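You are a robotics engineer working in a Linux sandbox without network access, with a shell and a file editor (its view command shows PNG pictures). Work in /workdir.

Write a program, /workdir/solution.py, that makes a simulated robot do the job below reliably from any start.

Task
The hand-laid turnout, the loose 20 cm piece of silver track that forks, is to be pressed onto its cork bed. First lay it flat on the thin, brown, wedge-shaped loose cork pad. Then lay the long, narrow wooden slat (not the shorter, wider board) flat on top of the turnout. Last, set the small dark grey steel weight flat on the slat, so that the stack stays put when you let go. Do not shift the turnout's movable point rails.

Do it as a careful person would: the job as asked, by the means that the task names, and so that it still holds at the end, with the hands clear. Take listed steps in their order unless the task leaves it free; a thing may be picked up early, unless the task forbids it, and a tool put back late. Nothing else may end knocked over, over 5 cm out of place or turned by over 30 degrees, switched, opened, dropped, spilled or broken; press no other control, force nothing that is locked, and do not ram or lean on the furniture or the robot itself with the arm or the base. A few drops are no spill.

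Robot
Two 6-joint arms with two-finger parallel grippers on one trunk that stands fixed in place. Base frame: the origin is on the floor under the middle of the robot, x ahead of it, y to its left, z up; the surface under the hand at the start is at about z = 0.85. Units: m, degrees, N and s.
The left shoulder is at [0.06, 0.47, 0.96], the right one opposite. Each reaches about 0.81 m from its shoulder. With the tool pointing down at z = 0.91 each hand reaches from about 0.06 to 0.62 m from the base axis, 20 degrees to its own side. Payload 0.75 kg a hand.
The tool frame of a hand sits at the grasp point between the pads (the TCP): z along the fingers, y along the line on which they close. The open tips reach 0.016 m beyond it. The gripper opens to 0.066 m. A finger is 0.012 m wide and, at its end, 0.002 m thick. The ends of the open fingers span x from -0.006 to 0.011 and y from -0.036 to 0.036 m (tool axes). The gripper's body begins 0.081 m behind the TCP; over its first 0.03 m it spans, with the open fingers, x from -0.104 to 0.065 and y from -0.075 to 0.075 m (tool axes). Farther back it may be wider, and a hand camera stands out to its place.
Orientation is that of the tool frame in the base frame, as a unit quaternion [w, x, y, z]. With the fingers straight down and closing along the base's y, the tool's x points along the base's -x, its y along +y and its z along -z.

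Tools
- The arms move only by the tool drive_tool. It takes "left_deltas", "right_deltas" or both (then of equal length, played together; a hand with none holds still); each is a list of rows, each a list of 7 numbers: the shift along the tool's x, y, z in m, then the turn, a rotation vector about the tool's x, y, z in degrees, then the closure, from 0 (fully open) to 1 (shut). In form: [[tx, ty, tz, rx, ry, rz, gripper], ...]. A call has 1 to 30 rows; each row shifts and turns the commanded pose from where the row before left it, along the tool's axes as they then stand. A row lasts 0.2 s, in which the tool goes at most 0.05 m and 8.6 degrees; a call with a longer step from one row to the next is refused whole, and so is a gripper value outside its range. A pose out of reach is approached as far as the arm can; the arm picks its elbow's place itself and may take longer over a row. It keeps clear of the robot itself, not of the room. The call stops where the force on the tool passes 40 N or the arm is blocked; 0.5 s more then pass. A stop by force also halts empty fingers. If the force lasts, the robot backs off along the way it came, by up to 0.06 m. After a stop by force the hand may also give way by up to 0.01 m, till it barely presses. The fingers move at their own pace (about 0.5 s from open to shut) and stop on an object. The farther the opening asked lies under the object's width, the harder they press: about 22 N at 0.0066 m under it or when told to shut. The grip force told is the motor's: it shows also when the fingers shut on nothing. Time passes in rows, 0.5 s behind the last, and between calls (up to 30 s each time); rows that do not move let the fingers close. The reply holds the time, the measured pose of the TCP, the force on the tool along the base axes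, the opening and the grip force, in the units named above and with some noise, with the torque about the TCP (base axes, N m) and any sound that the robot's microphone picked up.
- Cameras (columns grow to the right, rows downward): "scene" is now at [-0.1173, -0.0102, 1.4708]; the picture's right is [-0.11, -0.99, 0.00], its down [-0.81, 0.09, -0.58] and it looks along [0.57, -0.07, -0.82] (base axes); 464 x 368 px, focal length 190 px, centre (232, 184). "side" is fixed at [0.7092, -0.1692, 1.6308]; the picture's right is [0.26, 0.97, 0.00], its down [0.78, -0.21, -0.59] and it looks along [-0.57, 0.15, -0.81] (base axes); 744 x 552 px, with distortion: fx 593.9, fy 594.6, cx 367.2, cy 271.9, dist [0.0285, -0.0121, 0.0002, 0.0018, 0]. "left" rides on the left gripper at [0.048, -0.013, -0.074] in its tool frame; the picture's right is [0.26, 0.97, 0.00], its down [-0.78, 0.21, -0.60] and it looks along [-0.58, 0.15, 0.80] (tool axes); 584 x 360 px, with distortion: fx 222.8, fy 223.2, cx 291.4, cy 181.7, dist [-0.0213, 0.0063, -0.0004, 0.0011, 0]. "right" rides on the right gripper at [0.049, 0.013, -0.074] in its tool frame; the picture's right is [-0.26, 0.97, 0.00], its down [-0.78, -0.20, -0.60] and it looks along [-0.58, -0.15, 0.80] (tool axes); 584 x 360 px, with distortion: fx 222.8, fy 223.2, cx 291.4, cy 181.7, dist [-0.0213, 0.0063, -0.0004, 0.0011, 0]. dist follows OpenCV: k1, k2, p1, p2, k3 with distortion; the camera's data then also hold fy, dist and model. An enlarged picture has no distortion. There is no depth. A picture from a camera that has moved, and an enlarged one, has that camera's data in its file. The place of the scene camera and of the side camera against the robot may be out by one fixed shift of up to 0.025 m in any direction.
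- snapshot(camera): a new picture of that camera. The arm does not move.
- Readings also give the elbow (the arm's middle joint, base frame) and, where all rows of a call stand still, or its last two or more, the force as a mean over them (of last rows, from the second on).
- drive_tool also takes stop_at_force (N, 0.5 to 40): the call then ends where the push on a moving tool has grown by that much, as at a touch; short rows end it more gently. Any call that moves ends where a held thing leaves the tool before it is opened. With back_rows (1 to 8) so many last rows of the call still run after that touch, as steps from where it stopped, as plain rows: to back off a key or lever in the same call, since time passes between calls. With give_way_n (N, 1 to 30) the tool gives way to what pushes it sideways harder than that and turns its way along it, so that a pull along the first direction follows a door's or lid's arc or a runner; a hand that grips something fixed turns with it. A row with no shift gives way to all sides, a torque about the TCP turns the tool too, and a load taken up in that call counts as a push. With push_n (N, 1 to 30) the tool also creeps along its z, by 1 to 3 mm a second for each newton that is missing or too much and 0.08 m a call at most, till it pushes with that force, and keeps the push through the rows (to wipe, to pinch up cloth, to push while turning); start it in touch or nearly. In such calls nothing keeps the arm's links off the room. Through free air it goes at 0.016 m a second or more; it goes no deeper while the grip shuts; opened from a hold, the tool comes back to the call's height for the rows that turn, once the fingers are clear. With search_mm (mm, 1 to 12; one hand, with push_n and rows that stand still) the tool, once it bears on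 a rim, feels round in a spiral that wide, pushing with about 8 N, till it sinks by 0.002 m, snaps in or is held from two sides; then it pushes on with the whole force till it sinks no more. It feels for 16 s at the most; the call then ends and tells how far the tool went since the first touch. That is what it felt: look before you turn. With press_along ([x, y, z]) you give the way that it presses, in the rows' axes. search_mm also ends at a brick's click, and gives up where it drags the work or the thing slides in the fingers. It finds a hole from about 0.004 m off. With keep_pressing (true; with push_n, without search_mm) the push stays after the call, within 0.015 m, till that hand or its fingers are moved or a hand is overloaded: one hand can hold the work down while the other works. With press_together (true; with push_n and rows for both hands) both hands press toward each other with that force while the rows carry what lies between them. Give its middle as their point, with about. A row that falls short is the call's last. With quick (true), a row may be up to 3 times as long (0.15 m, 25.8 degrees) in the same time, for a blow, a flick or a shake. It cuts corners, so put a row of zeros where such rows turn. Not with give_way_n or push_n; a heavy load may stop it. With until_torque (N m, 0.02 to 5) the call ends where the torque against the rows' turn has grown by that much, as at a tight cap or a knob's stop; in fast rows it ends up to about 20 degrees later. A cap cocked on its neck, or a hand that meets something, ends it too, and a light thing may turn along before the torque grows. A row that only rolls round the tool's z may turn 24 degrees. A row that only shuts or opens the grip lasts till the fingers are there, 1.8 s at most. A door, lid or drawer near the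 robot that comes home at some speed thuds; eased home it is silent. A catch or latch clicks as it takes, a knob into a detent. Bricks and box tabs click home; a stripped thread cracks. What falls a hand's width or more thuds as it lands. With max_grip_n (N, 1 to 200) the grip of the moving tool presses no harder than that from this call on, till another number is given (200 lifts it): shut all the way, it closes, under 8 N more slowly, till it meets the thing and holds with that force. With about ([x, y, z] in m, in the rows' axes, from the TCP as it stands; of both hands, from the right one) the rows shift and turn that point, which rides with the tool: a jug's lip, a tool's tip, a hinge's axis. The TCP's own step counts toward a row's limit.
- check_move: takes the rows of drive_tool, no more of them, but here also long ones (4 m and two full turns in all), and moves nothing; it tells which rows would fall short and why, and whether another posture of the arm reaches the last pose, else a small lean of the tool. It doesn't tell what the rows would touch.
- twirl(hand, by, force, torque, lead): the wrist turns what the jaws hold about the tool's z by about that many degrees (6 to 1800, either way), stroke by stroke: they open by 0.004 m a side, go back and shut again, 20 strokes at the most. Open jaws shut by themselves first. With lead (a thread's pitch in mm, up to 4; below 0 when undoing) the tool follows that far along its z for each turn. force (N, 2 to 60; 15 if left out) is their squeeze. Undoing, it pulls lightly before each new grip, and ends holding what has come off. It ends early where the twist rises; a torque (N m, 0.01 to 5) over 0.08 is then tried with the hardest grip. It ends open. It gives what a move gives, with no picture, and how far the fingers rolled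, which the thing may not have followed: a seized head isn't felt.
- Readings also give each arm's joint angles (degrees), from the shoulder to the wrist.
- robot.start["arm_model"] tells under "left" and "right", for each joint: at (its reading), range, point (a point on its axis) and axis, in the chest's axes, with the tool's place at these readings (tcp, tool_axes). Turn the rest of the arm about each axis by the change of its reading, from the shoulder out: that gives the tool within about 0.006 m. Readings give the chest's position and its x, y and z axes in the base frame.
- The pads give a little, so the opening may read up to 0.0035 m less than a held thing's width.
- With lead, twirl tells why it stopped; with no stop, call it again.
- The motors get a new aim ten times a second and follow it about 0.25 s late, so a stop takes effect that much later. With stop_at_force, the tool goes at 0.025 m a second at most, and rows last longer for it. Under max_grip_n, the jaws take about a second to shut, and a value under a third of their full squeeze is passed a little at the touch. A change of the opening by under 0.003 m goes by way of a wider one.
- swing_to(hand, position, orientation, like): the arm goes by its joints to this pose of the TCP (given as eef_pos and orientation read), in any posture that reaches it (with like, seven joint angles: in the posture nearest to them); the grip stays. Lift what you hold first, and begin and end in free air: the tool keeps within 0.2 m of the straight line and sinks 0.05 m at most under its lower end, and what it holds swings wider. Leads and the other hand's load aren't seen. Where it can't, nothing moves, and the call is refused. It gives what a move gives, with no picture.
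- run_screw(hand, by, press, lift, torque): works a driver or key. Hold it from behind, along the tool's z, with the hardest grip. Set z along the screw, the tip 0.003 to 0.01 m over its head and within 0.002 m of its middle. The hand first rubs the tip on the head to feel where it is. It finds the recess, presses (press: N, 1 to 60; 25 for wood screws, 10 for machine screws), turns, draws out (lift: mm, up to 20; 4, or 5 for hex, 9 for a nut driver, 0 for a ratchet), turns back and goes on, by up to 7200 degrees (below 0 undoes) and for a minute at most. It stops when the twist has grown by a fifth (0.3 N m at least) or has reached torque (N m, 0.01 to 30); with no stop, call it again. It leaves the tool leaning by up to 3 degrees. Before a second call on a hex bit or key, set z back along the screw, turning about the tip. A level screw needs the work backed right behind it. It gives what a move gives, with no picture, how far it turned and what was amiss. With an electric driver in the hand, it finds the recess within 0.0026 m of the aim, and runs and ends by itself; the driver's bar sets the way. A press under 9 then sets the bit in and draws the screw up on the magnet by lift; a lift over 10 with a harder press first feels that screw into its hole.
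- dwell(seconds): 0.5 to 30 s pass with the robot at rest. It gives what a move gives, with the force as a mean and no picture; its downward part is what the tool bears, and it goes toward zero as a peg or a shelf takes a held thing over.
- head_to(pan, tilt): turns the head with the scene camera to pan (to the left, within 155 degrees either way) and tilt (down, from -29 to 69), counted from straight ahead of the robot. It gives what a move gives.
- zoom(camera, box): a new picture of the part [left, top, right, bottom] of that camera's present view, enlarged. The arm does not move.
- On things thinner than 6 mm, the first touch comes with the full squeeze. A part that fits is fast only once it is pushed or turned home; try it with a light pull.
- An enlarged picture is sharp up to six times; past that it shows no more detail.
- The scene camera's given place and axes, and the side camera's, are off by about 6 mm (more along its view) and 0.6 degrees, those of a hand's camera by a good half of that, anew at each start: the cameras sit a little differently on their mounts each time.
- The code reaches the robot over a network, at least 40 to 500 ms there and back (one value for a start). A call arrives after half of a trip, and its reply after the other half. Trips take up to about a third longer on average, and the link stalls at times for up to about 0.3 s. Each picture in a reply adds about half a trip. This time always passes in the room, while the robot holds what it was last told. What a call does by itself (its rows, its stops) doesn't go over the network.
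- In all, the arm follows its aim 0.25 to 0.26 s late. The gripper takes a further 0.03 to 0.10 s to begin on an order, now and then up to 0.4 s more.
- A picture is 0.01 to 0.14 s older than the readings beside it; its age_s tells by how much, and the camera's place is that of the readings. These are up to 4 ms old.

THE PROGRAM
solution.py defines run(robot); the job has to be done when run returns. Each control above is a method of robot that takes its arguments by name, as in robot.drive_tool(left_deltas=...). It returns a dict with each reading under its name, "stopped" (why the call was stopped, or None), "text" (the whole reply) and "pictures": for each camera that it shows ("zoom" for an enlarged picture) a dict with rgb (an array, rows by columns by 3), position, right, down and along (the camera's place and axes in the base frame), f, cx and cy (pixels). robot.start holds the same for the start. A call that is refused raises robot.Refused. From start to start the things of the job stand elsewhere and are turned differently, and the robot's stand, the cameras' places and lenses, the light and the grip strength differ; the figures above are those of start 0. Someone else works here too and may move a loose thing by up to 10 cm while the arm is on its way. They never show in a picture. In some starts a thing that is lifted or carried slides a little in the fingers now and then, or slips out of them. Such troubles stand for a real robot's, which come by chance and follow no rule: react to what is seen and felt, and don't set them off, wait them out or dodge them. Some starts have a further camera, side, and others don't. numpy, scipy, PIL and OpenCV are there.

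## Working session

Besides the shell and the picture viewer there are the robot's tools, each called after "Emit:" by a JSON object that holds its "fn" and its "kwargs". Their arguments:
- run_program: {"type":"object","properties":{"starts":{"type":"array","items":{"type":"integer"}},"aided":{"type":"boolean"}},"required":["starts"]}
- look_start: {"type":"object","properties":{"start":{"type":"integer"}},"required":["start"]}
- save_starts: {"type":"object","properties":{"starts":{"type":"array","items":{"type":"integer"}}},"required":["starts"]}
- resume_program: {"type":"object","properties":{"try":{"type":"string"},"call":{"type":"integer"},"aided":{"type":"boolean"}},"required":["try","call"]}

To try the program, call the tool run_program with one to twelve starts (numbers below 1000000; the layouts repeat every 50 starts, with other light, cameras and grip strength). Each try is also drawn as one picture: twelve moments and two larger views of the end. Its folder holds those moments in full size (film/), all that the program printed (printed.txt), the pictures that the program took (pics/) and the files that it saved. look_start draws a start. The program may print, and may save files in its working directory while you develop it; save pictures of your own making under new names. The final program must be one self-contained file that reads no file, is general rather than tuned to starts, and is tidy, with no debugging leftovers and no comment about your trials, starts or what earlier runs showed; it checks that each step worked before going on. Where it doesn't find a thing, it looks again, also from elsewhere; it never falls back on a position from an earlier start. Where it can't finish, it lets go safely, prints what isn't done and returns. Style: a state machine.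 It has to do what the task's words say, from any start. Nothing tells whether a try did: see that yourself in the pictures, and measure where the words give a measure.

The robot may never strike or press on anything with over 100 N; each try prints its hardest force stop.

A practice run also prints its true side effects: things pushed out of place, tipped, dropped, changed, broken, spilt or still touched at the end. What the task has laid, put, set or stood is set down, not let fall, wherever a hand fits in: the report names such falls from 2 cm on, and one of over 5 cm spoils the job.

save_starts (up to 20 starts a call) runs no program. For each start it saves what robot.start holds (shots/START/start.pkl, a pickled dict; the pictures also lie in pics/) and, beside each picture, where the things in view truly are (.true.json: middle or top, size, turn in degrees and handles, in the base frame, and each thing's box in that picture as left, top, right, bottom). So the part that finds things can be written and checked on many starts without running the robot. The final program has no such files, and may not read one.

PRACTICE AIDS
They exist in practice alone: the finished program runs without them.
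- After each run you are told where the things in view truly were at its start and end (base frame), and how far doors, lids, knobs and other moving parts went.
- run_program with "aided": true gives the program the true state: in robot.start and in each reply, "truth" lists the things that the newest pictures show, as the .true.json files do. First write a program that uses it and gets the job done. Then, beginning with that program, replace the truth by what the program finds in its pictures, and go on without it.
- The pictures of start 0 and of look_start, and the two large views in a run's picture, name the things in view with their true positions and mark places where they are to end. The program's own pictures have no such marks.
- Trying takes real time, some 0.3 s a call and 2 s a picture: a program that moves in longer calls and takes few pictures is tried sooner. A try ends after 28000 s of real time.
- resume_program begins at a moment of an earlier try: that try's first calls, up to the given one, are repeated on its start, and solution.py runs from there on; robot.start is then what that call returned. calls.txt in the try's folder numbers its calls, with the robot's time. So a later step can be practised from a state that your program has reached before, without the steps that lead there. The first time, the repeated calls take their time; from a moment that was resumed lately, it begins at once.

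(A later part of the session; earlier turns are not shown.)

Emit:
{"fn": "run_program", "kwargs": {"starts": [1301,1302,1303,1304,1306,1307,1308,1310,1312,1313,1315,1316]}}

```text
start 1301: the program ran to its end; ended at 257 s after 177 calls; force stops 0; side effects: none; picture: runs/067_start1301/film.png
truly, at the start (base frame, m): hand-laid turnout middle [0.359, -0.01, 0.851], turned -90.0 degrees; cork turnout pad middle [0.454, -0.094, 0.851], turned 156.0 degrees; wooden slat middle [0.422, 0.186, 0.852], turned -27.0 degrees; steel gluing weight middle [0.441, 0.077, 0.86], turned 9.0 degrees; point blades middle [0.326, -0.002, 0.852], turned to 0.0 degrees (shut 0.0, open 1.0); throw bar middle [0.273, 0.001, 0.851], slid to 0.0 (shut 0.0, open 0.002); sanding block middle [0.535, 0.325, 0.865], turned -86.0 degrees; glue spreader middle [0.61, 0.13, 0.852], turned -90.0 degrees; basswood tie board middle [0.522, -0.33, 0.851], turned -90.0 degrees; track cleaning block middle [0.615, 0.33, 0.859], turned -82.0 degrees; scrap of sandpaper middle [0.62, 0.076, 0.852]; needle file middle [0.629, -0.039, 0.851], turned -55.0 degrees; spool of solder middle [0.598, 0.43, 0.866], turned -90.0 degrees; art brush middle [0.39, -0.485, 0.855], turned -2.0 degrees; nippers handle middle [0.724, 0.17, 0.857], turned to -0.0 degrees (shut 0.0, open 56.0); pencil middle [0.515, 0.55, 0.854], turned -87.0 degrees
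truly, at the end (base frame, m): hand-laid turnout middle [0.455, -0.084, 0.854], turned 73.0 degrees; cork turnout pad middle [0.454, -0.094, 0.851], turned 156.0 degrees; wooden slat middle [0.453, -0.091, 0.858], turned 159.0 degrees; steel gluing weight middle [0.452, -0.09, 0.87], turned -21.0 degrees; tie stain jar lid middle [0.39, -0.56, 0.895], turned -90.0 degrees; art brush middle [0.39, -0.485, 0.855], turned -2.0 degrees; tie stain jar middle [0.39, -0.56, 0.874], turned -90.0 degrees; teaspoon middle [0.29, -0.6, 0.857], turned -85.0 degrees; basswood tie board middle [0.522, -0.33, 0.851], turned -90.0 degrees; sanding block middle [0.535, 0.325, 0.865], turned -86.0 degrees; tumbler middle [0.49, -0.6, 0.896], turned -90.0 degrees; paper cup middle [0.39, -0.69, 0.906], turned -90.0 degrees; pencil middle [0.515, 0.55, 0.854], turned -87.0 degrees; spool of solder middle [0.598, 0.43, 0.866], turned -90.0 degrees; point blades middle [0.484, -0.102, 0.855], turned to 0.0 degrees (shut 0.0, open 1.0); track cleaning block middle [0.615, 0.33, 0.859], turned -82.0 degrees
truly, parts that move: point blades turns from 0 (shut) to 1 (open) degrees: 0 at the start, 0 to 0 on the way, 0 at the end; throw bar slides from 0 (shut) to 2 (open) mm: 0 at the start, 0 to 0 on the way, 0 at the end; nippers handle turns from 0 (shut) to 56 (open) degrees: -0 at the start, -0 to -0 on the way, -0 at the end
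approach: the slat is not where it was
Done: turnout on the cork pad, slat on the turnout, weight on the slat.

start 1302: the program ran to its end; ended at 398 s after 222 calls; force stops 0; side effects: none; picture: runs/067_start1302/film.png
truly, at the start (base frame, m): hand-laid turnout middle [0.359, -0.06, 0.851], turned -90.0 degrees; cork turnout pad middle [0.307, -0.247, 0.851], turned -102.0 degrees; wooden slat middle [0.454, 0.108, 0.852], turned -75.0 degrees; steel gluing weight middle [0.369, 0.104, 0.86], turned 73.0 degrees; point blades middle [0.326, -0.052, 0.852], turned to 0.0 degrees (shut 0.0, open 1.0); sanding block middle [0.535, 0.275, 0.865], turned -86.0 degrees; glue spreader middle [0.61, 0.08, 0.852], turned -90.0 degrees; needle file middle [0.629, -0.088, 0.851], turned -55.0 degrees; basswood tie board middle [0.522, -0.38, 0.851], turned -90.0 degrees; scrap of sandpaper middle [0.62, 0.026, 0.852]; track cleaning block middle [0.615, 0.28, 0.859], turned -82.0 degrees; spool of solder middle [0.598, 0.38, 0.866], turned -90.0 degrees; white styrene chip middle [0.712, -0.053, 0.851], turned -90.0 degrees; black plastic chip middle [0.727, -0.098, 0.851], turned -90.0 degrees; nippers handle middle [0.724, 0.12, 0.857], turned to -0.0 degrees (shut 0.0, open 56.0); yellow foam shim middle [0.721, -0.041, 0.851], turned -90.0 degrees
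truly, at the end (base frame, m): hand-laid turnout middle [0.297, -0.249, 0.854], turned 175.0 degrees; cork turnout pad middle [0.307, -0.247, 0.851], turned -102.0 degrees; wooden slat middle [0.3, -0.25, 0.858], turned -98.0 degrees; steel gluing weight middle [0.3, -0.249, 0.87], turned 83.0 degrees; point blades middle [0.308, -0.217, 0.855], turned to 0.0 degrees (shut 0.0, open 1.0); art brush middle [0.39, -0.535, 0.855], turned -2.0 degrees; tie stain jar lid middle [0.39, -0.61, 0.895], turned -90.0 degrees; tie stain jar middle [0.39, -0.61, 0.874], turned -90.0 degrees; basswood tie board middle [0.522, -0.38, 0.851], turned -90.0 degrees; sanding block middle [0.535, 0.275, 0.865], turned -86.0 degrees; pencil middle [0.515, 0.5, 0.854], turned -87.0 degrees; teaspoon middle [0.29, -0.65, 0.857], turned -85.0 degrees; offcut of ties middle [0.565, 0.46, 0.851], turned -75.0 degrees; spool of solder middle [0.598, 0.38, 0.866], turned -90.0 degrees; tumbler middle [0.49, -0.65, 0.896], turned -90.0 degrees; offcut of ties middle [0.58, 0.495, 0.851], turned -35.0 degrees
truly, parts that move: point blades turns from 0 (shut) to 1 (open) degrees: 0 at the start, 0 to 0 on the way, 0 at the end; nippers handle turns from 0 (shut) to 56 (open) degrees: -0 at the start, -0 to -0 on the way, -0 at the end; throw bar slides from 0 (shut) to 2 (open) mm: 0 at the start, 0 to 0 on the way, 0 at the end
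transport: left arm: stopped in row 7 (left hand): the held thing left the tool; the commanded pose is now the measured one
transport: right arm: stopped in row 2 (right hand): the held thing left the tool; the commanded pose is now the measured one
grasp: the weight has slipped out
Done: turnout on the cork pad, slat on the turnout, weight on the slat.

start 1303: the program ran to its end; ended at 246 s after 148 calls; force stops 0; side effects: none; picture: runs/067_start1303/film.png
truly, at the start (base frame, m): hand-laid turnout middle [0.309, 0.04, 0.851], turned -90.0 degrees; cork turnout pad middle [0.302, -0.117, 0.851], turned 75.0 degrees; wooden slat middle [0.477, 0.077, 0.852], turned 104.0 degrees; steel gluing weight middle [0.215, 0.106, 0.86], turned 127.0 degrees; point blades middle [0.276, 0.048, 0.852], turned to 0.0 degrees (shut 0.0, open 1.0); sanding block middle [0.485, 0.375, 0.865], turned -86.0 degrees; tie stub middle [0.535, 0.174, 0.851], turned -40.0 degrees; throw bar middle [0.223, 0.052, 0.851], slid to 0.0 (shut 0.0, open 0.002); glue spreader middle [0.56, 0.18, 0.852], turned -90.0 degrees; basswood tie board middle [0.472, -0.28, 0.851], turned -90.0 degrees; scrap of sandpaper middle [0.57, 0.126, 0.852]; track cleaning block middle [0.565, 0.38, 0.859], turned -82.0 degrees; needle file middle [0.579, 0.012, 0.851], turned -55.0 degrees; art brush middle [0.34, -0.435, 0.855], turned -2.0 degrees; nippers handle middle [0.674, 0.22, 0.857], turned to -0.0 degrees (shut 0.0, open 56.0); spool of solder middle [0.548, 0.48, 0.866], turned -90.0 degrees
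truly, at the end (base frame, m): hand-laid turnout middle [0.312, -0.118, 0.854], turned -8.0 degrees; cork turnout pad middle [0.302, -0.117, 0.851], turned 75.0 degrees; wooden slat middle [0.305, -0.12, 0.858], turned 79.0 degrees; steel gluing weight middle [0.305, -0.12, 0.87], turned 79.0 degrees; tie stain jar lid middle [0.34, -0.51, 0.895], turned -90.0 degrees; art brush middle [0.34, -0.435, 0.855], turned -2.0 degrees; tie stain jar middle [0.34, -0.51, 0.874], turned -90.0 degrees; throw bar middle [0.289, -0.201, 0.854], slid to 0.0 (shut 0.0, open 0.002); teaspoon middle [0.24, -0.55, 0.857], turned -85.0 degrees; sanding block middle [0.485, 0.375, 0.865], turned -86.0 degrees; point blades middle [0.299, -0.15, 0.855], turned to 0.0 degrees (shut 0.0, open 1.0); tumbler middle [0.44, -0.55, 0.896], turned -90.0 degrees; basswood tie board middle [0.472, -0.28, 0.851], turned -90.0 degrees; paper cup middle [0.34, -0.64, 0.906], turned -90.0 degrees; sponge middle [0.54, -0.48, 0.866]; track cleaning block middle [0.565, 0.38, 0.859], turned -82.0 degrees
truly, parts that move: point blades turns from 0 (shut) to 1 (open) degrees: 0 at the start, 0 to 0 on the way, 0 at the end; throw bar slides from 0 (shut) to 2 (open) mm: 0 at the start, 0 to 0 on the way, 0 at the end; nippers handle turns from 0 (shut) to 56 (open) degrees: -0 at the start, -0 to -0 on the way, -0 at the end
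approach: the slat is not where it was
Done: turnout on the cork pad, slat on the turnout, weight on the slat.

start 1304: the program ran to its end; ended at 284 s after 191 calls; force stops 0; side effects: none; picture: runs/067_start1304/film.png
truly, at the start (base frame, m): hand-laid turnout middle [0.409, 0.04, 0.851], turned -90.0 degrees; cork turnout pad middle [0.336, -0.061, 0.851], turned 45.0 degrees; wooden slat middle [0.458, 0.274, 0.852], turned 98.0 degrees; steel gluing weight middle [0.438, 0.107, 0.86], turned 42.0 degrees; point blades middle [0.376, 0.048, 0.852], turned to 0.0 degrees (shut 0.0, open 1.0); throw bar middle [0.323, 0.051, 0.851], slid to 0.0 (shut 0.0, open 0.002); sanding block middle [0.585, 0.375, 0.865], turned -86.0 degrees; glue spreader middle [0.66, 0.18, 0.852], turned -90.0 degrees; scrap of sandpaper middle [0.67, 0.126, 0.852]; basswood tie board middle [0.572, -0.28, 0.851], turned -90.0 degrees; dried glue flake middle [0.676, -0.016, 0.85], turned -90.0 degrees; needle file middle [0.679, 0.011, 0.851], turned -55.0 degrees; track cleaning block middle [0.665, 0.38, 0.859], turned -82.0 degrees; spool of solder middle [0.648, 0.48, 0.866], turned -90.0 degrees; art brush middle [0.44, -0.435, 0.855], turned -2.0 degrees; nippers handle middle [0.774, 0.22, 0.857], turned to -0.0 degrees (shut 0.0, open 56.0)
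truly, at the end (base frame, m): hand-laid turnout middle [0.346, -0.068, 0.854], turned -38.0 degrees; cork turnout pad middle [0.336, -0.061, 0.851], turned 45.0 degrees; wooden slat middle [0.341, -0.065, 0.858], turned 49.0 degrees; steel gluing weight middle [0.341, -0.067, 0.87], turned 49.0 degrees; tie stain jar lid middle [0.44, -0.51, 0.895], turned -90.0 degrees; art brush middle [0.44, -0.435, 0.855], turned -2.0 degrees; tie stain jar middle [0.44, -0.51, 0.874], turned -90.0 degrees; teaspoon middle [0.34, -0.55, 0.857], turned -85.0 degrees; throw bar middle [0.284, -0.128, 0.854], slid to -0.0 (shut 0.0, open 0.002); point blades middle [0.319, -0.089, 0.855], turned to -0.0 degrees (shut 0.0, open 1.0); paper cup middle [0.44, -0.64, 0.906], turned -90.0 degrees; tumbler middle [0.54, -0.55, 0.896], turned -90.0 degrees; sanding block middle [0.585, 0.375, 0.865], turned -86.0 degrees; basswood tie board middle [0.572, -0.28, 0.851], turned -90.0 degrees
truly, parts that move: point blades turns from 0 (shut) to 1 (open) degrees: 0 at the start, 0 to 0 on the way, -0 at the end; throw bar slides from 0 (shut) to 2 (open) mm: 0 at the start, 0 to 0 on the way, -0 at the end; nippers handle turns from 0 (shut) to 56 (open) degrees: -0 at the start, -0 to -0 on the way, -0 at the end
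Done: turnout on the cork pad, slat on the turnout, weight on the slat.

start 1306: the program ran to its end; ended at 272 s after 156 calls; force stops 0; side effects: none; picture: runs/067_start1306/film.png
truly, at the start (base frame, m): hand-laid turnout middle [0.359, -0.01, 0.851], turned -90.0 degrees; cork turnout pad middle [0.359, -0.203, 0.851], turned 94.0 degrees; wooden slat middle [0.447, 0.192, 0.852], turned -7.0 degrees; steel gluing weight middle [0.327, 0.084, 0.86], turned -121.0 degrees; point blades middle [0.326, -0.002, 0.852], turned to 0.0 degrees (shut 0.0, open 1.0); throw bar middle [0.273, 0.001, 0.851], slid to 0.0 (shut 0.0, open 0.002); tie stub middle [0.585, 0.124, 0.851], turned -40.0 degrees; sanding block middle [0.535, 0.325, 0.865], turned -86.0 degrees; glue spreader middle [0.61, 0.13, 0.852], turned -90.0 degrees; basswood tie board middle [0.522, -0.33, 0.851], turned -90.0 degrees; scrap of sandpaper middle [0.62, 0.076, 0.852]; track cleaning block middle [0.615, 0.33, 0.859], turned -82.0 degrees; dried glue flake middle [0.626, -0.066, 0.85], turned -90.0 degrees; needle file middle [0.629, -0.039, 0.851], turned -55.0 degrees; art brush middle [0.39, -0.485, 0.855], turned -2.0 degrees; spool of solder middle [0.598, 0.43, 0.866], turned -90.0 degrees
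truly, at the end (base frame, m): hand-laid turnout middle [0.368, -0.198, 0.854], turned 11.0 degrees; cork turnout pad middle [0.359, -0.203, 0.851], turned 94.0 degrees; wooden slat middle [0.362, -0.201, 0.858], turned -82.0 degrees; steel gluing weight middle [0.361, -0.203, 0.87], turned -82.0 degrees; throw bar middle [0.374, -0.284, 0.854], slid to 0.0 (shut 0.0, open 0.002); point blades middle [0.366, -0.232, 0.855], turned to 0.0 degrees (shut 0.0, open 1.0); tie stain jar lid middle [0.39, -0.56, 0.895], turned -90.0 degrees; art brush middle [0.39, -0.485, 0.855], turned -2.0 degrees; tie stain jar middle [0.39, -0.56, 0.874], turned -90.0 degrees; teaspoon middle [0.29, -0.6, 0.857], turned -85.0 degrees; basswood tie board middle [0.522, -0.33, 0.851], turned -90.0 degrees; sanding block middle [0.535, 0.325, 0.865], turned -86.0 degrees; tumbler middle [0.49, -0.6, 0.896], turned -90.0 degrees; pencil middle [0.515, 0.55, 0.854], turned -87.0 degrees; paper cup middle [0.39, -0.69, 0.906], turned -90.0 degrees; spool of solder middle [0.598, 0.43, 0.866], turned -90.0 degrees
truly, parts that move: point blades turns from 0 (shut) to 1 (open) degrees: 0 at the start, 0 to 0 on the way, 0 at the end; throw bar slides from 0 (shut) to 2 (open) mm: 0 at the start, 0 to 0 on the way, 0 at the end; nippers handle turns from 0 (shut) to 56 (open) degrees: -0 at the start, -0 to -0 on the way, -0 at the end
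approach: the slat is not where it was
Done: turnout on the cork pad, slat on the turnout, weight on the slat.

start 1307: the program ran to its end; ended at 255 s after 179 calls; force stops 0; side effects: none; picture: runs/067_start1307/film.png
truly, at the start (base frame, m): hand-laid turnout middle [0.359, -0.01, 0.851], turned -90.0 degrees; cork turnout pad middle [0.315, -0.157, 0.851], turned -140.0 degrees; wooden slat middle [0.398, 0.222, 0.852], turned 5.0 degrees; steel gluing weight middle [0.493, 0.05, 0.86], turned -14.0 degrees; point blades middle [0.326, -0.002, 0.852], turned to 0.0 degrees (shut 0.0, open 1.0); throw bar middle [0.273, 0.001, 0.851], slid to 0.0 (shut 0.0, open 0.002); dried glue flake middle [0.626, -0.066, 0.85], turned -90.0 degrees; needle file middle [0.629, -0.039, 0.851], turned -55.0 degrees; basswood tie board middle [0.522, -0.33, 0.851], turned -90.0 degrees; scrap of sandpaper middle [0.62, 0.076, 0.852]; tie stub middle [0.585, 0.124, 0.851], turned -40.0 degrees; sanding block middle [0.535, 0.325, 0.865], turned -86.0 degrees; glue spreader middle [0.61, 0.13, 0.852], turned -90.0 degrees; white styrene chip middle [0.712, -0.003, 0.851], turned -90.0 degrees; black plastic chip middle [0.727, -0.048, 0.851], turned -90.0 degrees; yellow foam shim middle [0.721, 0.009, 0.851], turned -90.0 degrees
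truly, at the end (base frame, m): hand-laid turnout middle [0.306, -0.15, 0.854], turned 137.0 degrees; cork turnout pad middle [0.315, -0.157, 0.851], turned -140.0 degrees; wooden slat middle [0.311, -0.154, 0.858], turned -136.0 degrees; steel gluing weight middle [0.31, -0.154, 0.87], turned -136.0 degrees; tie stain jar lid middle [0.39, -0.56, 0.895], turned -90.0 degrees; art brush middle [0.39, -0.485, 0.855], turned -2.0 degrees; tie stain jar middle [0.39, -0.56, 0.874], turned -90.0 degrees; point blades middle [0.335, -0.131, 0.855], turned to 0.0 degrees (shut 0.0, open 1.0); teaspoon middle [0.29, -0.6, 0.857], turned -85.0 degrees; basswood tie board middle [0.522, -0.33, 0.851], turned -90.0 degrees; sanding block middle [0.535, 0.325, 0.865], turned -86.0 degrees; throw bar middle [0.373, -0.095, 0.854], slid to 0.0 (shut 0.0, open 0.002); tumbler middle [0.49, -0.6, 0.896], turned -90.0 degrees; pencil middle [0.515, 0.55, 0.854], turned -87.0 degrees; paper cup middle [0.39, -0.69, 0.906], turned -90.0 degrees; spool of solder middle [0.598, 0.43, 0.866], turned -90.0 degrees
truly, parts that move: point blades turns from 0 (shut) to 1 (open) degrees: 0 at the start, 0 to 0 on the way, 0 at the end; throw bar slides from 0 (shut) to 2 (open) mm: 0 at the start, 0 to 0 on the way, 0 at the end; nippers handle turns from 0 (shut) to 56 (open) degrees: -0 at the start, -0 to -0 on the way, -0 at the end
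approach: the slat is not where it was
Done: turnout on the cork pad, slat on the turnout, weight on the slat.

start 1308: the program ran to its end; ended at 298 s after 209 calls; force stops 0; side effects: none; picture: runs/067_start1308/film.png
truly, at the start (base frame, m): hand-laid turnout middle [0.359, 0.04, 0.851], turned -90.0 degrees; cork turnout pad middle [0.406, -0.148, 0.851], turned -92.0 degrees; wooden slat middle [0.414, 0.251, 0.852], turned 0.0 degrees; steel gluing weight middle [0.336, 0.131, 0.86], turned 21.0 degrees; point blades middle [0.326, 0.048, 0.852], turned to 0.0 degrees (shut 0.0, open 1.0); throw bar middle [0.273, 0.051, 0.851], slid to 0.0 (shut 0.0, open 0.002); sanding block middle [0.535, 0.375, 0.865], turned -86.0 degrees; track cleaning block middle [0.615, 0.38, 0.859], turned -82.0 degrees; tie stub middle [0.585, 0.174, 0.851], turned -40.0 degrees; glue spreader middle [0.61, 0.18, 0.852], turned -90.0 degrees; spool of solder middle [0.598, 0.48, 0.866], turned -90.0 degrees; basswood tie board middle [0.522, -0.28, 0.851], turned -90.0 degrees; needle file middle [0.629, 0.011, 0.851], turned -55.0 degrees; scrap of sandpaper middle [0.62, 0.126, 0.852]; pencil middle [0.515, 0.6, 0.854], turned -87.0 degrees; nippers handle middle [0.724, 0.22, 0.857], turned to -0.0 degrees (shut 0.0, open 56.0)
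truly, at the end (base frame, m): hand-laid turnout middle [0.394, -0.149, 0.854], turned -175.0 degrees; cork turnout pad middle [0.406, -0.148, 0.851], turned -92.0 degrees; wooden slat middle [0.401, -0.146, 0.858], turned -88.0 degrees; steel gluing weight middle [0.403, -0.147, 0.87], turned -87.0 degrees; tie stain jar lid middle [0.39, -0.51, 0.895], turned -90.0 degrees; art brush middle [0.39, -0.435, 0.855], turned -2.0 degrees; tie stain jar middle [0.39, -0.51, 0.874], turned -90.0 degrees; teaspoon middle [0.29, -0.55, 0.857], turned -85.0 degrees; paper cup middle [0.39, -0.64, 0.906], turned -90.0 degrees; sanding block middle [0.535, 0.375, 0.865], turned -86.0 degrees; tumbler middle [0.49, -0.55, 0.896], turned -90.0 degrees; basswood tie board middle [0.522, -0.28, 0.851], turned -90.0 degrees; point blades middle [0.399, -0.116, 0.855], turned to 0.0 degrees (shut 0.0, open 1.0); throw bar middle [0.397, -0.063, 0.854], slid to 0.0 (shut 0.0, open 0.002); sponge middle [0.59, -0.48, 0.866]; pencil middle [0.515, 0.6, 0.854], turned -87.0 degrees
truly, parts that move: point blades turns from 0 (shut) to 1 (open) degrees: 0 at the start, 0 to 0 on the way, 0 at the end; throw bar slides from 0 (shut) to 2 (open) mm: 0 at the start, 0 to 0 on the way, 0 at the end; nippers handle turns from 0 (shut) to 56 (open) degrees: -0 at the start, -0 to -0 on the way, -0 at the end
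Done: turnout on the cork pad, slat on the turnout, weight on the slat.

start 1310: the program ran to its end; ended at 268 s after 177 calls; force stops 0; side effects: none; picture: runs/067_start1310/film.png
truly, at the start (base frame, m): hand-laid turnout middle [0.359, 0.04, 0.851], turned -90.0 degrees; cork turnout pad middle [0.455, -0.035, 0.851], turned -16.0 degrees; wooden slat middle [0.435, 0.172, 0.852], turned 4.0 degrees; steel gluing weight middle [0.36, 0.259, 0.86], turned 65.0 degrees; point blades middle [0.326, 0.048, 0.852], turned to 0.0 degrees (shut 0.0, open 1.0); throw bar middle [0.273, 0.051, 0.851], slid to 0.0 (shut 0.0, open 0.002); dried glue flake middle [0.626, -0.016, 0.85], turned -90.0 degrees; needle file middle [0.629, 0.011, 0.851], turned -55.0 degrees; basswood tie board middle [0.522, -0.28, 0.851], turned -90.0 degrees; scrap of sandpaper middle [0.62, 0.126, 0.852]; tie stub middle [0.585, 0.174, 0.851], turned -40.0 degrees; sanding block middle [0.535, 0.375, 0.865], turned -86.0 degrees; glue spreader middle [0.61, 0.18, 0.852], turned -90.0 degrees; white styrene chip middle [0.712, 0.047, 0.851], turned -90.0 degrees; black plastic chip middle [0.727, 0.002, 0.851], turned -90.0 degrees; yellow foam shim middle [0.721, 0.059, 0.851], turned -90.0 degrees
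truly, at the end (base frame, m): hand-laid turnout middle [0.455, -0.045, 0.854], turned -99.0 degrees; cork turnout pad middle [0.456, -0.033, 0.851], turned -16.0 degrees; wooden slat middle [0.453, -0.037, 0.858], turned -12.0 degrees; steel gluing weight middle [0.452, -0.038, 0.87], turned -12.0 degrees; tie stain jar lid middle [0.39, -0.51, 0.895], turned -90.0 degrees; art brush middle [0.39, -0.435, 0.855], turned -2.0 degrees; tie stain jar middle [0.39, -0.51, 0.874], turned -90.0 degrees; teaspoon middle [0.29, -0.55, 0.857], turned -85.0 degrees; sanding block middle [0.535, 0.375, 0.865], turned -86.0 degrees; paper cup middle [0.39, -0.64, 0.906], turned -90.0 degrees; tumbler middle [0.49, -0.55, 0.896], turned -90.0 degrees; basswood tie board middle [0.522, -0.28, 0.851], turned -90.0 degrees; sponge middle [0.59, -0.48, 0.866]; pencil middle [0.515, 0.6, 0.854], turned -87.0 degrees; track cleaning block middle [0.615, 0.38, 0.859], turned -82.0 degrees; spool of solder middle [0.598, 0.48, 0.866], turned -90.0 degrees
truly, parts that move: point blades turns from 0 (shut) to 1 (open) degrees: 0 at the start, 0 to 0 on the way, 0 at the end; throw bar slides from 0 (shut) to 2 (open) mm: 0 at the start, 0 to 0 on the way, 0 at the end; nippers handle turns from 0 (shut) to 56 (open) degrees: -0 at the start, -0 to -0 on the way, -0 at the end
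approach: the slat is not where it was
Done: turnout on the cork pad, slat on the turnout, weight on the slat.

start 1312: the program ran to its end; ended at 284 s after 192 calls; force stops 0; side effects: none; picture: runs/067_start1312/film.png
truly, at the start (base frame, m): hand-laid turnout middle [0.309, -0.06, 0.851], turned -90.0 degrees; cork turnout pad middle [0.248, -0.216, 0.851], turned 82.0 degrees; wooden slat middle [0.398, 0.151, 0.852], turned -171.0 degrees; steel gluing weight middle [0.357, 0.083, 0.86], turned -30.0 degrees; point blades middle [0.276, -0.052, 0.852], turned to 0.0 degrees (shut 0.0, open 1.0); basswood tie board middle [0.472, -0.38, 0.851], turned -90.0 degrees; throw bar middle [0.223, -0.048, 0.851], slid to 0.0 (shut 0.0, open 0.002); needle file middle [0.579, -0.088, 0.851], turned -55.0 degrees; tie stub middle [0.535, 0.074, 0.851], turned -40.0 degrees; art brush middle [0.34, -0.535, 0.855], turned -2.0 degrees; glue spreader middle [0.56, 0.08, 0.852], turned -90.0 degrees; scrap of sandpaper middle [0.57, 0.026, 0.852]; sanding block middle [0.485, 0.275, 0.865], turned -86.0 degrees; tie stain jar lid middle [0.34, -0.61, 0.895], turned -90.0 degrees; black plastic chip middle [0.677, -0.098, 0.851], turned -90.0 degrees; tie stain jar middle [0.34, -0.61, 0.874], turned -90.0 degrees
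truly, at the end (base frame, m): hand-laid turnout middle [0.259, -0.215, 0.854], turned -1.0 degrees; cork turnout pad middle [0.248, -0.216, 0.851], turned 82.0 degrees; wooden slat middle [0.253, -0.216, 0.858], turned 86.0 degrees; steel gluing weight middle [0.252, -0.218, 0.87], turned -93.0 degrees; throw bar middle [0.247, -0.301, 0.854], slid to 0.0 (shut 0.0, open 0.002); point blades middle [0.25, -0.249, 0.855], turned to 0.0 degrees (shut 0.0, open 1.0); art brush middle [0.34, -0.535, 0.855], turned -2.0 degrees; tie stain jar lid middle [0.34, -0.61, 0.895], turned -90.0 degrees; basswood tie board middle [0.472, -0.38, 0.851], turned -90.0 degrees; sanding block middle [0.485, 0.275, 0.865], turned -86.0 degrees; tie stain jar middle [0.34, -0.61, 0.874], turned -90.0 degrees; pencil middle [0.465, 0.5, 0.854], turned -87.0 degrees; spool of solder middle [0.548, 0.38, 0.866], turned -90.0 degrees; teaspoon middle [0.24, -0.65, 0.857], turned -85.0 degrees; tumbler middle [0.44, -0.65, 0.896], turned -90.0 degrees; track cleaning block middle [0.565, 0.28, 0.859], turned -82.0 degrees
truly, parts that move: point blades turns from 0 (shut) to 1 (open) degrees: 0 at the start, 0 to 0 on the way, 0 at the end; throw bar slides from 0 (shut) to 2 (open) mm: 0 at the start, 0 to 0 on the way, 0 at the end; nippers handle turns from 0 (shut) to 56 (open) degrees: -0 at the start, -0 to -0 on the way, -0 at the end
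grasp: right arm: stopped in row 6 (right hand): the held thing left the tool; the commanded pose is now the measured one
Done: turnout on the cork pad, slat on the turnout, weight on the slat.

start 1313: the program ran to its end; ended at 248 s after 182 calls; force stops 0; side effects: none; picture: runs/067_start1313/film.png
truly, at the start (base frame, m): hand-laid turnout middle [0.359, -0.01, 0.851], turned -90.0 degrees; cork turnout pad middle [0.371, -0.111, 0.851], turned 35.0 degrees; wooden slat middle [0.504, 0.13, 0.852], turned 124.0 degrees; steel gluing weight middle [0.369, 0.118, 0.86], turned 108.0 degrees; point blades middle [0.326, -0.002, 0.852], turned to 0.0 degrees (shut 0.0, open 1.0); sanding block middle [0.535, 0.325, 0.865], turned -86.0 degrees; glue spreader middle [0.61, 0.13, 0.852], turned -90.0 degrees; scrap of sandpaper middle [0.62, 0.076, 0.852]; track cleaning block middle [0.615, 0.33, 0.859], turned -82.0 degrees; basswood tie board middle [0.522, -0.33, 0.851], turned -90.0 degrees; needle file middle [0.629, -0.039, 0.851], turned -55.0 degrees; spool of solder middle [0.598, 0.43, 0.866], turned -90.0 degrees; nippers handle middle [0.724, 0.17, 0.857], turned to -0.0 degrees (shut 0.0, open 56.0); art brush middle [0.39, -0.485, 0.855], turned -2.0 degrees; offcut of ties middle [0.565, 0.51, 0.851], turned -75.0 degrees; pencil middle [0.515, 0.55, 0.854], turned -87.0 degrees
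truly, at the end (base frame, m): hand-laid turnout middle [0.377, -0.118, 0.854], turned -48.0 degrees; cork turnout pad middle [0.371, -0.111, 0.851], turned 35.0 degrees; wooden slat middle [0.371, -0.114, 0.858], turned 39.0 degrees; steel gluing weight middle [0.371, -0.116, 0.87], turned 39.0 degrees; tie stain jar lid middle [0.39, -0.56, 0.895], turned -90.0 degrees; art brush middle [0.39, -0.485, 0.855], turned -2.0 degrees; throw bar middle [0.306, -0.167, 0.854], slid to 0.0 (shut 0.0, open 0.002); tie stain jar middle [0.39, -0.56, 0.874], turned -90.0 degrees; point blades middle [0.347, -0.134, 0.855], turned to 0.0 degrees (shut 0.0, open 1.0); teaspoon middle [0.29, -0.6, 0.857], turned -85.0 degrees; basswood tie board middle [0.522, -0.33, 0.851], turned -90.0 degrees; sanding block middle [0.535, 0.325, 0.865], turned -86.0 degrees; tumbler middle [0.49, -0.6, 0.896], turned -90.0 degrees; paper cup middle [0.39, -0.69, 0.906], turned -90.0 degrees; pencil middle [0.515, 0.55, 0.854], turned -87.0 degrees; offcut of ties middle [0.565, 0.51, 0.851], turned -75.0 degrees
truly, parts that move: point blades turns from 0 (shut) to 1 (open) degrees: 0 at the start, 0 to 0 on the way, 0 at the end; nippers handle turns from 0 (shut) to 56 (open) degrees: -0 at the start, -0 to -0 on the way, -0 at the end; throw bar slides from 0 (shut) to 2 (open) mm: 0 at the start, 0 to 0 on the way, 0 at the end
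approach: the turnout is not where it was
Done: turnout on the cork pad, slat on the turnout, weight on the slat.

start 1315: the program ran to its end; ended at 239 s after 174 calls; force stops 0; side effects: none; picture: runs/067_start1315/film.png
truly, at the start (base frame, m): hand-laid turnout middle [0.359, -0.06, 0.851], turned -90.0 degrees; cork turnout pad middle [0.288, -0.166, 0.851], turned -90.0 degrees; wooden slat middle [0.432, 0.059, 0.852], turned 65.0 degrees; steel gluing weight middle [0.303, 0.076, 0.86], turned 154.0 degrees; point blades middle [0.326, -0.052, 0.852], turned to 0.0 degrees (shut 0.0, open 1.0); sanding block middle [0.535, 0.275, 0.865], turned -86.0 degrees; glue spreader middle [0.61, 0.08, 0.852], turned -90.0 degrees; scrap of sandpaper middle [0.62, 0.026, 0.852]; basswood tie board middle [0.522, -0.38, 0.851], turned -90.0 degrees; dried glue flake middle [0.626, -0.116, 0.85], turned -90.0 degrees; needle file middle [0.629, -0.088, 0.851], turned -55.0 degrees; track cleaning block middle [0.615, 0.28, 0.859], turned -82.0 degrees; nippers handle middle [0.724, 0.12, 0.857], turned to -0.0 degrees (shut 0.0, open 56.0); spool of solder middle [0.598, 0.38, 0.866], turned -90.0 degrees; yellow foam shim middle [0.721, -0.041, 0.851], turned -90.0 degrees; art brush middle [0.39, -0.535, 0.855], turned -2.0 degrees
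truly, at the end (base frame, m): hand-laid turnout middle [0.277, -0.167, 0.854], turned -173.0 degrees; cork turnout pad middle [0.288, -0.166, 0.851], turned -90.0 degrees; wooden slat middle [0.282, -0.165, 0.858], turned 94.0 degrees; steel gluing weight middle [0.282, -0.167, 0.87], turned 94.0 degrees; art brush middle [0.39, -0.535, 0.855], turned -2.0 degrees; tie stain jar lid middle [0.39, -0.61, 0.895], turned -90.0 degrees; point blades middle [0.281, -0.133, 0.855], turned to 0.0 degrees (shut 0.0, open 1.0); tie stain jar middle [0.39, -0.61, 0.874], turned -90.0 degrees; basswood tie board middle [0.522, -0.38, 0.851], turned -90.0 degrees; sanding block middle [0.535, 0.275, 0.865], turned -86.0 degrees; pencil middle [0.515, 0.5, 0.854], turned -87.0 degrees; teaspoon middle [0.29, -0.65, 0.857], turned -85.0 degrees; offcut of ties middle [0.565, 0.46, 0.851], turned -75.0 degrees; spool of solder middle [0.598, 0.38, 0.866], turned -90.0 degrees; tumbler middle [0.49, -0.65, 0.896], turned -90.0 degrees; offcut of ties middle [0.58, 0.495, 0.851], turned -35.0 degrees
truly, parts that move: point blades turns from 0 (shut) to 1 (open) degrees: 0 at the start, 0 to 0 on the way, 0 at the end; nippers handle turns from 0 (shut) to 56 (open) degrees: -0 at the start, -0 to -0 on the way, -0 at the end; throw bar slides from 0 (shut) to 2 (open) mm: 0 at the start, 0 to 0 on the way, 0 at the end
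Done: turnout on the cork pad, slat on the turnout, weight on the slat.

start 1316: the program ran to its end; ended at 463 s after 330 calls; force stops 0; side effects: none; picture: runs/067_start1316/film.png
truly, at the start (base frame, m): hand-laid turnout middle [0.409, 0.04, 0.851], turned -90.0 degrees; cork turnout pad middle [0.366, -0.172, 0.851], turned 40.0 degrees; wooden slat middle [0.462, 0.261, 0.852], turned -163.0 degrees; steel gluing weight middle [0.486, 0.162, 0.86], turned -79.0 degrees; point blades middle [0.376, 0.048, 0.852], turned to 0.0 degrees (shut 0.0, open 1.0); throw bar middle [0.323, 0.051, 0.851], slid to 0.0 (shut 0.0, open 0.002); sanding block middle [0.585, 0.375, 0.865], turned -86.0 degrees; tie stub middle [0.635, 0.174, 0.851], turned -40.0 degrees; glue spreader middle [0.66, 0.18, 0.852], turned -90.0 degrees; scrap of sandpaper middle [0.67, 0.126, 0.852]; track cleaning block middle [0.665, 0.38, 0.859], turned -82.0 degrees; spool of solder middle [0.648, 0.48, 0.866], turned -90.0 degrees; needle file middle [0.679, 0.011, 0.851], turned -55.0 degrees; nippers handle middle [0.774, 0.22, 0.857], turned to -0.0 degrees (shut 0.0, open 56.0); basswood tie board middle [0.572, -0.28, 0.851], turned -90.0 degrees; offcut of ties middle [0.615, 0.56, 0.851], turned -75.0 degrees
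truly, at the end (base frame, m): hand-laid turnout middle [0.379, -0.174, 0.854], turned -43.0 degrees; cork turnout pad middle [0.366, -0.172, 0.851], turned 40.0 degrees; wooden slat middle [0.374, -0.169, 0.858], turned 43.0 degrees; steel gluing weight middle [0.374, -0.168, 0.87], turned -137.0 degrees; throw bar middle [0.311, -0.227, 0.854], slid to 0.002 (shut 0.0, open 0.002); tie stain jar lid middle [0.44, -0.51, 0.895], turned -90.0 degrees; art brush middle [0.44, -0.435, 0.855], turned -2.0 degrees; point blades middle [0.35, -0.192, 0.855], turned to 1.3 degrees (shut 0.0, open 1.0); tie stain jar middle [0.44, -0.51, 0.874], turned -90.0 degrees; teaspoon middle [0.34, -0.55, 0.857], turned -85.0 degrees; paper cup middle [0.44, -0.64, 0.906], turned -90.0 degrees; tumbler middle [0.54, -0.55, 0.896], turned -90.0 degrees; basswood tie board middle [0.572, -0.28, 0.851], turned -90.0 degrees; sanding block middle [0.585, 0.375, 0.865], turned -86.0 degrees
truly, parts that move: point blades turns from 0 (shut) to 1 (open) degrees: 0 at the start, 0 to 1.3 on the way, 1.3 at the end; throw bar slides from 0 (shut) to 2 (open) mm: 0 at the start, 0 to 2 on the way, 2 at the end; nippers handle turns from 0 (shut) to 56 (open) degrees: -0 at the start, -0 to -0 on the way, -0 at the end
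approach: the turnout is not where it was
transport: right arm: stopped in row 7 (right hand): the held thing left the tool; the commanded pose is now the measured one
grasp: right arm: stopped in row 6 (right hand): the held thing left the tool; the commanded pose is now the measured one
transport: left arm: stopped in row 8 (left hand): the held thing left the tool; the commanded pose is now the measured one
transport: left arm: stopped in row 3 (left hand): the held thing left the tool; the commanded pose is now the measured one
grasp: right arm: stopped in row 6 (right hand): the held thing left the tool; the commanded pose is now the measured one
transport: right arm: stopped in row 14 (right hand): the held thing left the tool; the commanded pose is now the measured one
transport: right arm: stopped in row 12 (right hand): the held thing left the tool; the commanded pose is now the measured one
Done: turnout on the cork pad, slat on the turnout, weight on the slat.
```

View /workdir/runs/067_start1316/film.png

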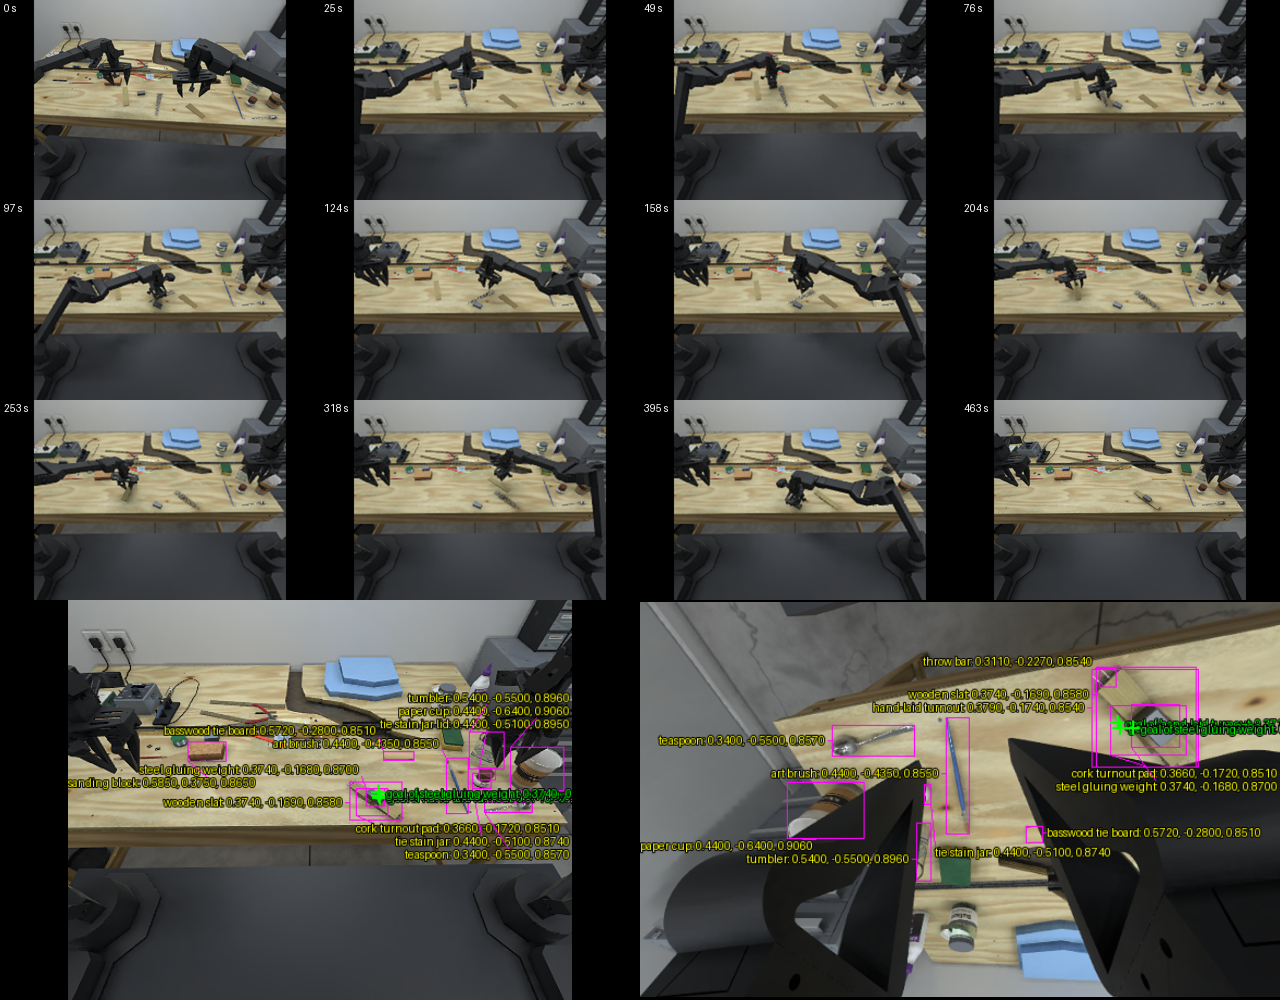

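```bash
cd /workdir && awk '{printf "%s:%s:%s ", $1, $2, substr($4,1,4)} /swing_to/{print ""}' runs/067_start1316/calls.txt; ls runs/067_start1316/pics | tr '\n' ' '; cat build.sh mkfinal.py; cat src/dev.py
```

```text
1:1.6:swin 
2:3.1:swin 
3:4.2:head 4:4.3:snap 5:4.4:zoom 6:4.6:zoom 7:11.1:zoom 8:11.2:zoom 9:18.6:driv 10:18.6:snap 11:21.2:driv 12:21.3:snap 13:22.9:driv 14:25.1:driv 15:27.8:swin 
16:27.9:zoom 17:28.0:zoom 18:32.6:driv 19:32.6:snap 20:34.9:driv 21:35.0:snap 22:36.5:driv 23:37.9:driv 24:39.2:driv 25:40.6:driv 26:41.8:driv 27:43.0:driv 28:44.0:driv 29:45.0:driv 30:45.8:driv 31:47.8:driv 32:49.1:driv 33:51.0:driv 34:51.1:snap 35:56.0:driv 36:57.0:driv 37:57.0:snap 38:58.5:driv 39:59.7:driv 40:60.7:driv 41:61.7:driv 42:62.9:driv 43:64.2:driv 44:66.6:driv 45:68.6:swin 
46:68.7:zoom 47:68.8:zoom 48:73.0:driv 49:73.0:snap 50:75.6:driv 51:75.7:snap 52:77.4:driv 53:78.6:driv 54:79.8:driv 55:80.8:driv 56:82.1:driv 57:83.7:driv 58:85.2:driv 59:87.0:driv 60:87.0:snap 61:90.8:driv 62:92.0:driv 63:92.0:snap 64:93.7:driv 65:94.9:driv 66:96.1:driv 67:97.3:driv 68:98.2:driv 69:100.6:driv 70:102.7:swin 
71:102.8:zoom 72:102.9:zoom 73:107.4:driv 74:107.5:snap 75:110.3:driv 76:110.3:snap 77:111.9:driv 78:113.1:driv 79:114.1:driv 80:115.1:driv 81:116.0:driv 82:117.6:driv 83:118.9:driv 84:120.7:driv 85:120.8:snap 86:123.0:driv 87:124.0:driv 88:126.4:driv 89:128.3:swin 
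90:128.4:zoom 91:128.5:zoom 92:133.1:driv 93:133.2:snap 94:135.8:driv 95:135.8:snap 96:137.3:driv 97:138.5:driv 98:139.5:driv 99:140.5:driv 100:141.8:driv 101:143.6:driv 102:145.1:driv 103:147.8:driv 104:148.8:driv 105:151.2:driv 106:153.2:swin 
107:153.2:zoom 108:153.4:zoom 109:157.9:driv 110:158.0:snap 111:160.7:driv 112:160.7:snap 113:162.2:driv 114:163.4:driv 115:164.6:driv 116:165.9:driv 117:166.9:driv 118:167.8:driv 119:168.9:driv 120:170.2:driv 121:171.9:driv 122:173.4:driv 123:175.2:driv 124:175.3:snap 125:181.1:driv 126:181.2:snap 127:183.5:driv 128:184.5:driv 129:184.6:snap 130:186.1:driv 131:187.3:driv 132:188.5:driv 133:189.5:driv 134:190.5:driv 135:191.5:driv 136:192.4:driv 137:194.7:driv 138:196.0:swin 
139:196.1:zoom 140:196.2:zoom 141:201.3:driv 142:201.4:snap 143:203.9:driv 144:204.0:snap 145:205.5:driv 146:206.5:driv 147:207.5:driv 148:208.7:driv 149:209.9:driv 150:210.9:driv 151:211.9:driv 152:212.7:driv 153:213.7:driv 154:215.0:driv 155:217.0:driv 156:217.8:driv 157:219.6:driv 158:219.7:snap 159:222.2:driv 160:223.2:driv 161:225.4:driv 162:227.0:swin 
163:227.1:zoom 164:227.2:zoom 165:232.5:driv 166:232.6:snap 167:235.2:driv 168:235.3:snap 169:237.0:driv 170:238.2:driv 171:239.4:driv 172:240.7:driv 173:241.9:driv 174:243.2:driv 175:244.3:driv 176:245.7:driv 177:246.8:driv 178:248.2:driv 179:249.8:driv 180:251.0:driv 181:252.8:driv 182:252.9:snap 183:256.3:driv 184:257.5:driv 185:257.6:snap 186:259.4:driv 187:260.4:driv 188:262.9:driv 189:264.9:swin 
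190:264.9:zoom 191:265.1:zoom 192:270.4:driv 193:270.5:snap 194:273.3:driv 195:273.3:snap 196:274.8:driv 197:275.8:driv 198:277.0:driv 199:278.0:driv 200:278.8:driv 201:280.0:driv 202:281.3:driv 203:283.1:driv 204:283.9:driv 205:286.4:driv 206:287.4:driv 207:289.8:driv 208:291.8:swin 
209:291.9:zoom 210:292.0:zoom 211:297.4:driv 212:297.4:snap 213:300.1:driv 214:300.1:snap 215:301.8:driv 216:303.0:driv 217:304.2:driv 218:305.5:driv 219:306.5:driv 220:307.8:driv 221:309.0:driv 222:309.8:driv 223:311.4:driv 224:312.4:driv 225:314.2:driv 226:314.3:snap 227:317.9:driv 228:318.9:driv 229:321.1:driv 230:323.0:swin 
231:323.1:zoom 232:323.2:zoom 233:327.6:driv 234:327.7:snap 235:330.4:driv 236:330.5:snap 237:332.1:driv 238:333.3:driv 239:334.5:driv 240:335.8:driv 241:336.8:driv 242:338.1:driv 243:339.3:driv 244:340.6:driv 245:341.6:driv 246:342.9:driv 247:344.1:driv 248:345.4:driv 249:346.6:driv 250:347.8:driv 251:349.2:driv 252:350.5:driv 253:352.1:driv 254:353.1:driv 255:354.9:driv 256:355.0:snap 257:358.1:driv 258:358.1:snap 259:360.3:driv 260:361.5:driv 261:361.6:snap 262:363.2:driv 263:364.2:driv 264:365.1:driv 265:366.1:driv 266:367.4:driv 267:368.5:driv 268:369.7:driv 269:370.7:driv 270:372.9:driv 271:374.4:swin 
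272:374.5:zoom 273:374.6:zoom 274:379.1:driv 275:379.2:snap 276:381.7:driv 277:381.8:snap 278:383.6:driv 279:384.9:driv 280:386.3:driv 281:387.7:driv 282:389.1:driv 283:390.4:driv 284:391.4:driv 285:392.1:driv 286:394.1:driv 287:395.1:driv 288:396.9:driv 289:397.0:snap 290:400.5:driv 291:401.5:driv 292:403.7:driv 293:405.1:swin 
294:405.2:zoom 295:405.3:zoom 296:409.3:driv 297:409.4:snap 298:411.6:driv 299:411.7:snap 300:413.5:driv 301:414.9:driv 302:416.3:driv 303:417.7:driv 304:418.9:driv 305:420.1:driv 306:421.3:driv 307:422.3:driv 308:423.3:driv 309:424.2:driv 310:426.0:driv 311:426.9:driv 312:428.8:driv 313:428.8:snap 314:431.1:driv 315:431.2:snap 316:433.4:driv 317:434.8:driv 318:434.9:snap 319:436.6:driv 320:437.8:driv 321:438.8:driv 322:439.8:driv 323:446.4:driv 324:453.0:driv 325:457.6:driv 326:458.9:driv 327:461.1:driv 328:462.7:swin 
329:462.8:zoom 330:462.9:zoom 000_left.json 000_left.png 000_right.json 000_right.png 000_scene.json 000_scene.png 000_side.json 000_side.png 004_scene.json 004_scene.png 005_zoom.json 005_zoom.png 006_zoom.json 006_zoom.png 007_zoom.json 007_zoom.png 009_zoom.json 009_zoom.png 012_left.json 012_left.png 014_left.json 014_left.png 019_zoom.json 019_zoom.png 020_zoom.json 020_zoom.png 023_left.json 023_left.png 025_left.json 025_left.png 041_left.json 041_left.png 045_left.json 045_left.png 056_zoom.json 056_zoom.png 057_zoom.json 057_zoom.png 059_left.json 059_left.png 062_left.json 062_left.png 073_left.json 073_left.png 076_left.json 076_left.png 087_zoom.json 087_zoom.png 088_zoom.json 088_zoom.png 090_right.json 090_right.png 093_right.json 093_right.png 103_right.json 103_right.png 109_zoom.json 109_zoom.png 110_zoom.json 110_zoom.png 113_right.json 113_right.png 115_right.json 115_right.png 129_zoom.json 129_zoom.png 130_zoom.json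 130_zoom.png 133_right.json 133_right.png 135_right.json 135_right.png 148_right.json 148_right.png 151_right.json 151_right.png 154_right.json 154_right.png 165_zoom.json 165_zoom.png 166_zoom.json 166_zoom.png 168_left.json 168_left.png 171_left.json 171_left.png 186_left.json 186_left.png 192_zoom.json 192_zoom.png 193_zoom.json 193_zoom.png 195_left.json 195_left.png 197_left.json 197_left.png 213_left.json 213_left.png 216_left.json 216_left.png 221_zoom.json 221_zoom.png 222_zoom.json 222_zoom.png 225_right.json 225_right.png 227_right.json 227_right.png 242_zoom.json 242_zoom.png 243_zoom.json 243_zoom.png 245_right.json 245_right.png 247_right.json 247_right.png 260_right.json 260_right.png 266_zoom.json 266_zoom.png 267_zoom.json 267_zoom.png 269_right.json 269_right.png 271_right.json 271_right.png 293_right.json 293_right.png 295_right.json 295_right.png 298_right.json 298_right.png 310_zoom.json 310_zoom.png 311_zoom.json 311_zoom.png 313_right.json 313_right.png 315_right.json 315_right.png 328_right.json 328_right.png 333_zoom.json 333_zoom.png 334_zoom.json 334_zoom.png 336_right.json 336_right.png 338_right.json 338_right.png 353_right.json 353_right.png 355_right.json 355_right.png 358_right.json 358_right.png 371_zoom.json 371_zoom.png 372_zoom.json 372_zoom.png cd /workdir/src; cat a_base.py a_shapes.py b_arm.py c_job.py dev.py > ../solution.py; python3 -m py_compile ../solution.py
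import re
head = '''"""Presses a hand-laid turnout onto its cork bed: turnout on the pad, slat on the turnout, weight on the slat.

The head's camera gives a map of the bench, on which the four things are found by outline and colour.
The arms' readings are not exact enough for such thin things, so each hand finds its true pose by
matching the wood grain in its own camera against that map. `Job` is the state machine: it surveys
the bench, carries the lowest thing that is not yet on its seat, and surveys again until all is seen
to be in place. Any trouble leads back to a fresh survey.
"""

'''
tail = '''

def run(robot):
    Job(robot).run()
'''
body = ''.join(open('src/' + n).read() for n in ('a_base.py', 'a_shapes.py', 'b_arm.py', 'c_job.py'))
body = ''.join(l for l in body.splitlines(True) if not re.match(r'\s*note\(', l))
open('solution.py', 'w').write(head + body + tail)


import pickle, time, traceback
np.set_printoptions(suppress=True, linewidth=200, precision=2)
CLOCK = [0, 0]
def note(*a, dump=None):
    if dump:
        v = dump[1]
        if dump[0] != 'known':
            with open('dumps.seq', 'ab') as f: pickle.dump((CLOCK[0], dump[0], dict(log=v.log.astype(np.float16), clear=v.clear, pose=v.pose, focal=v.focal, centre=v.centre, distortion=v.distortion), *dump[2:]), f)
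        return
    open('trace.txt', 'a').write('%3d %5.1f ' % tuple(CLOCK) + ' '.join(map(str, a)) + '\n')
class Recorder:
    def __init__(s, robot):
        s._r = robot; s.start = robot.start; s.Refused = robot.Refused; s.keep('start', {}, robot.start)
    def keep(s, *item):
        with open('log.seq', 'ab') as f: pickle.dump(item, f)
    def __getattr__(s, name):
        def call(**k):
            o = getattr(s._r, name)(**k); s.keep(name, k, o); CLOCK[:] = CLOCK[0] + 1, o.get('t', CLOCK[1]); return o
        return call
def run(robot):
    try:
        Job(Recorder(robot)).run()
    except Exception:
        traceback.print_exc(); note(traceback.format_exc())
```

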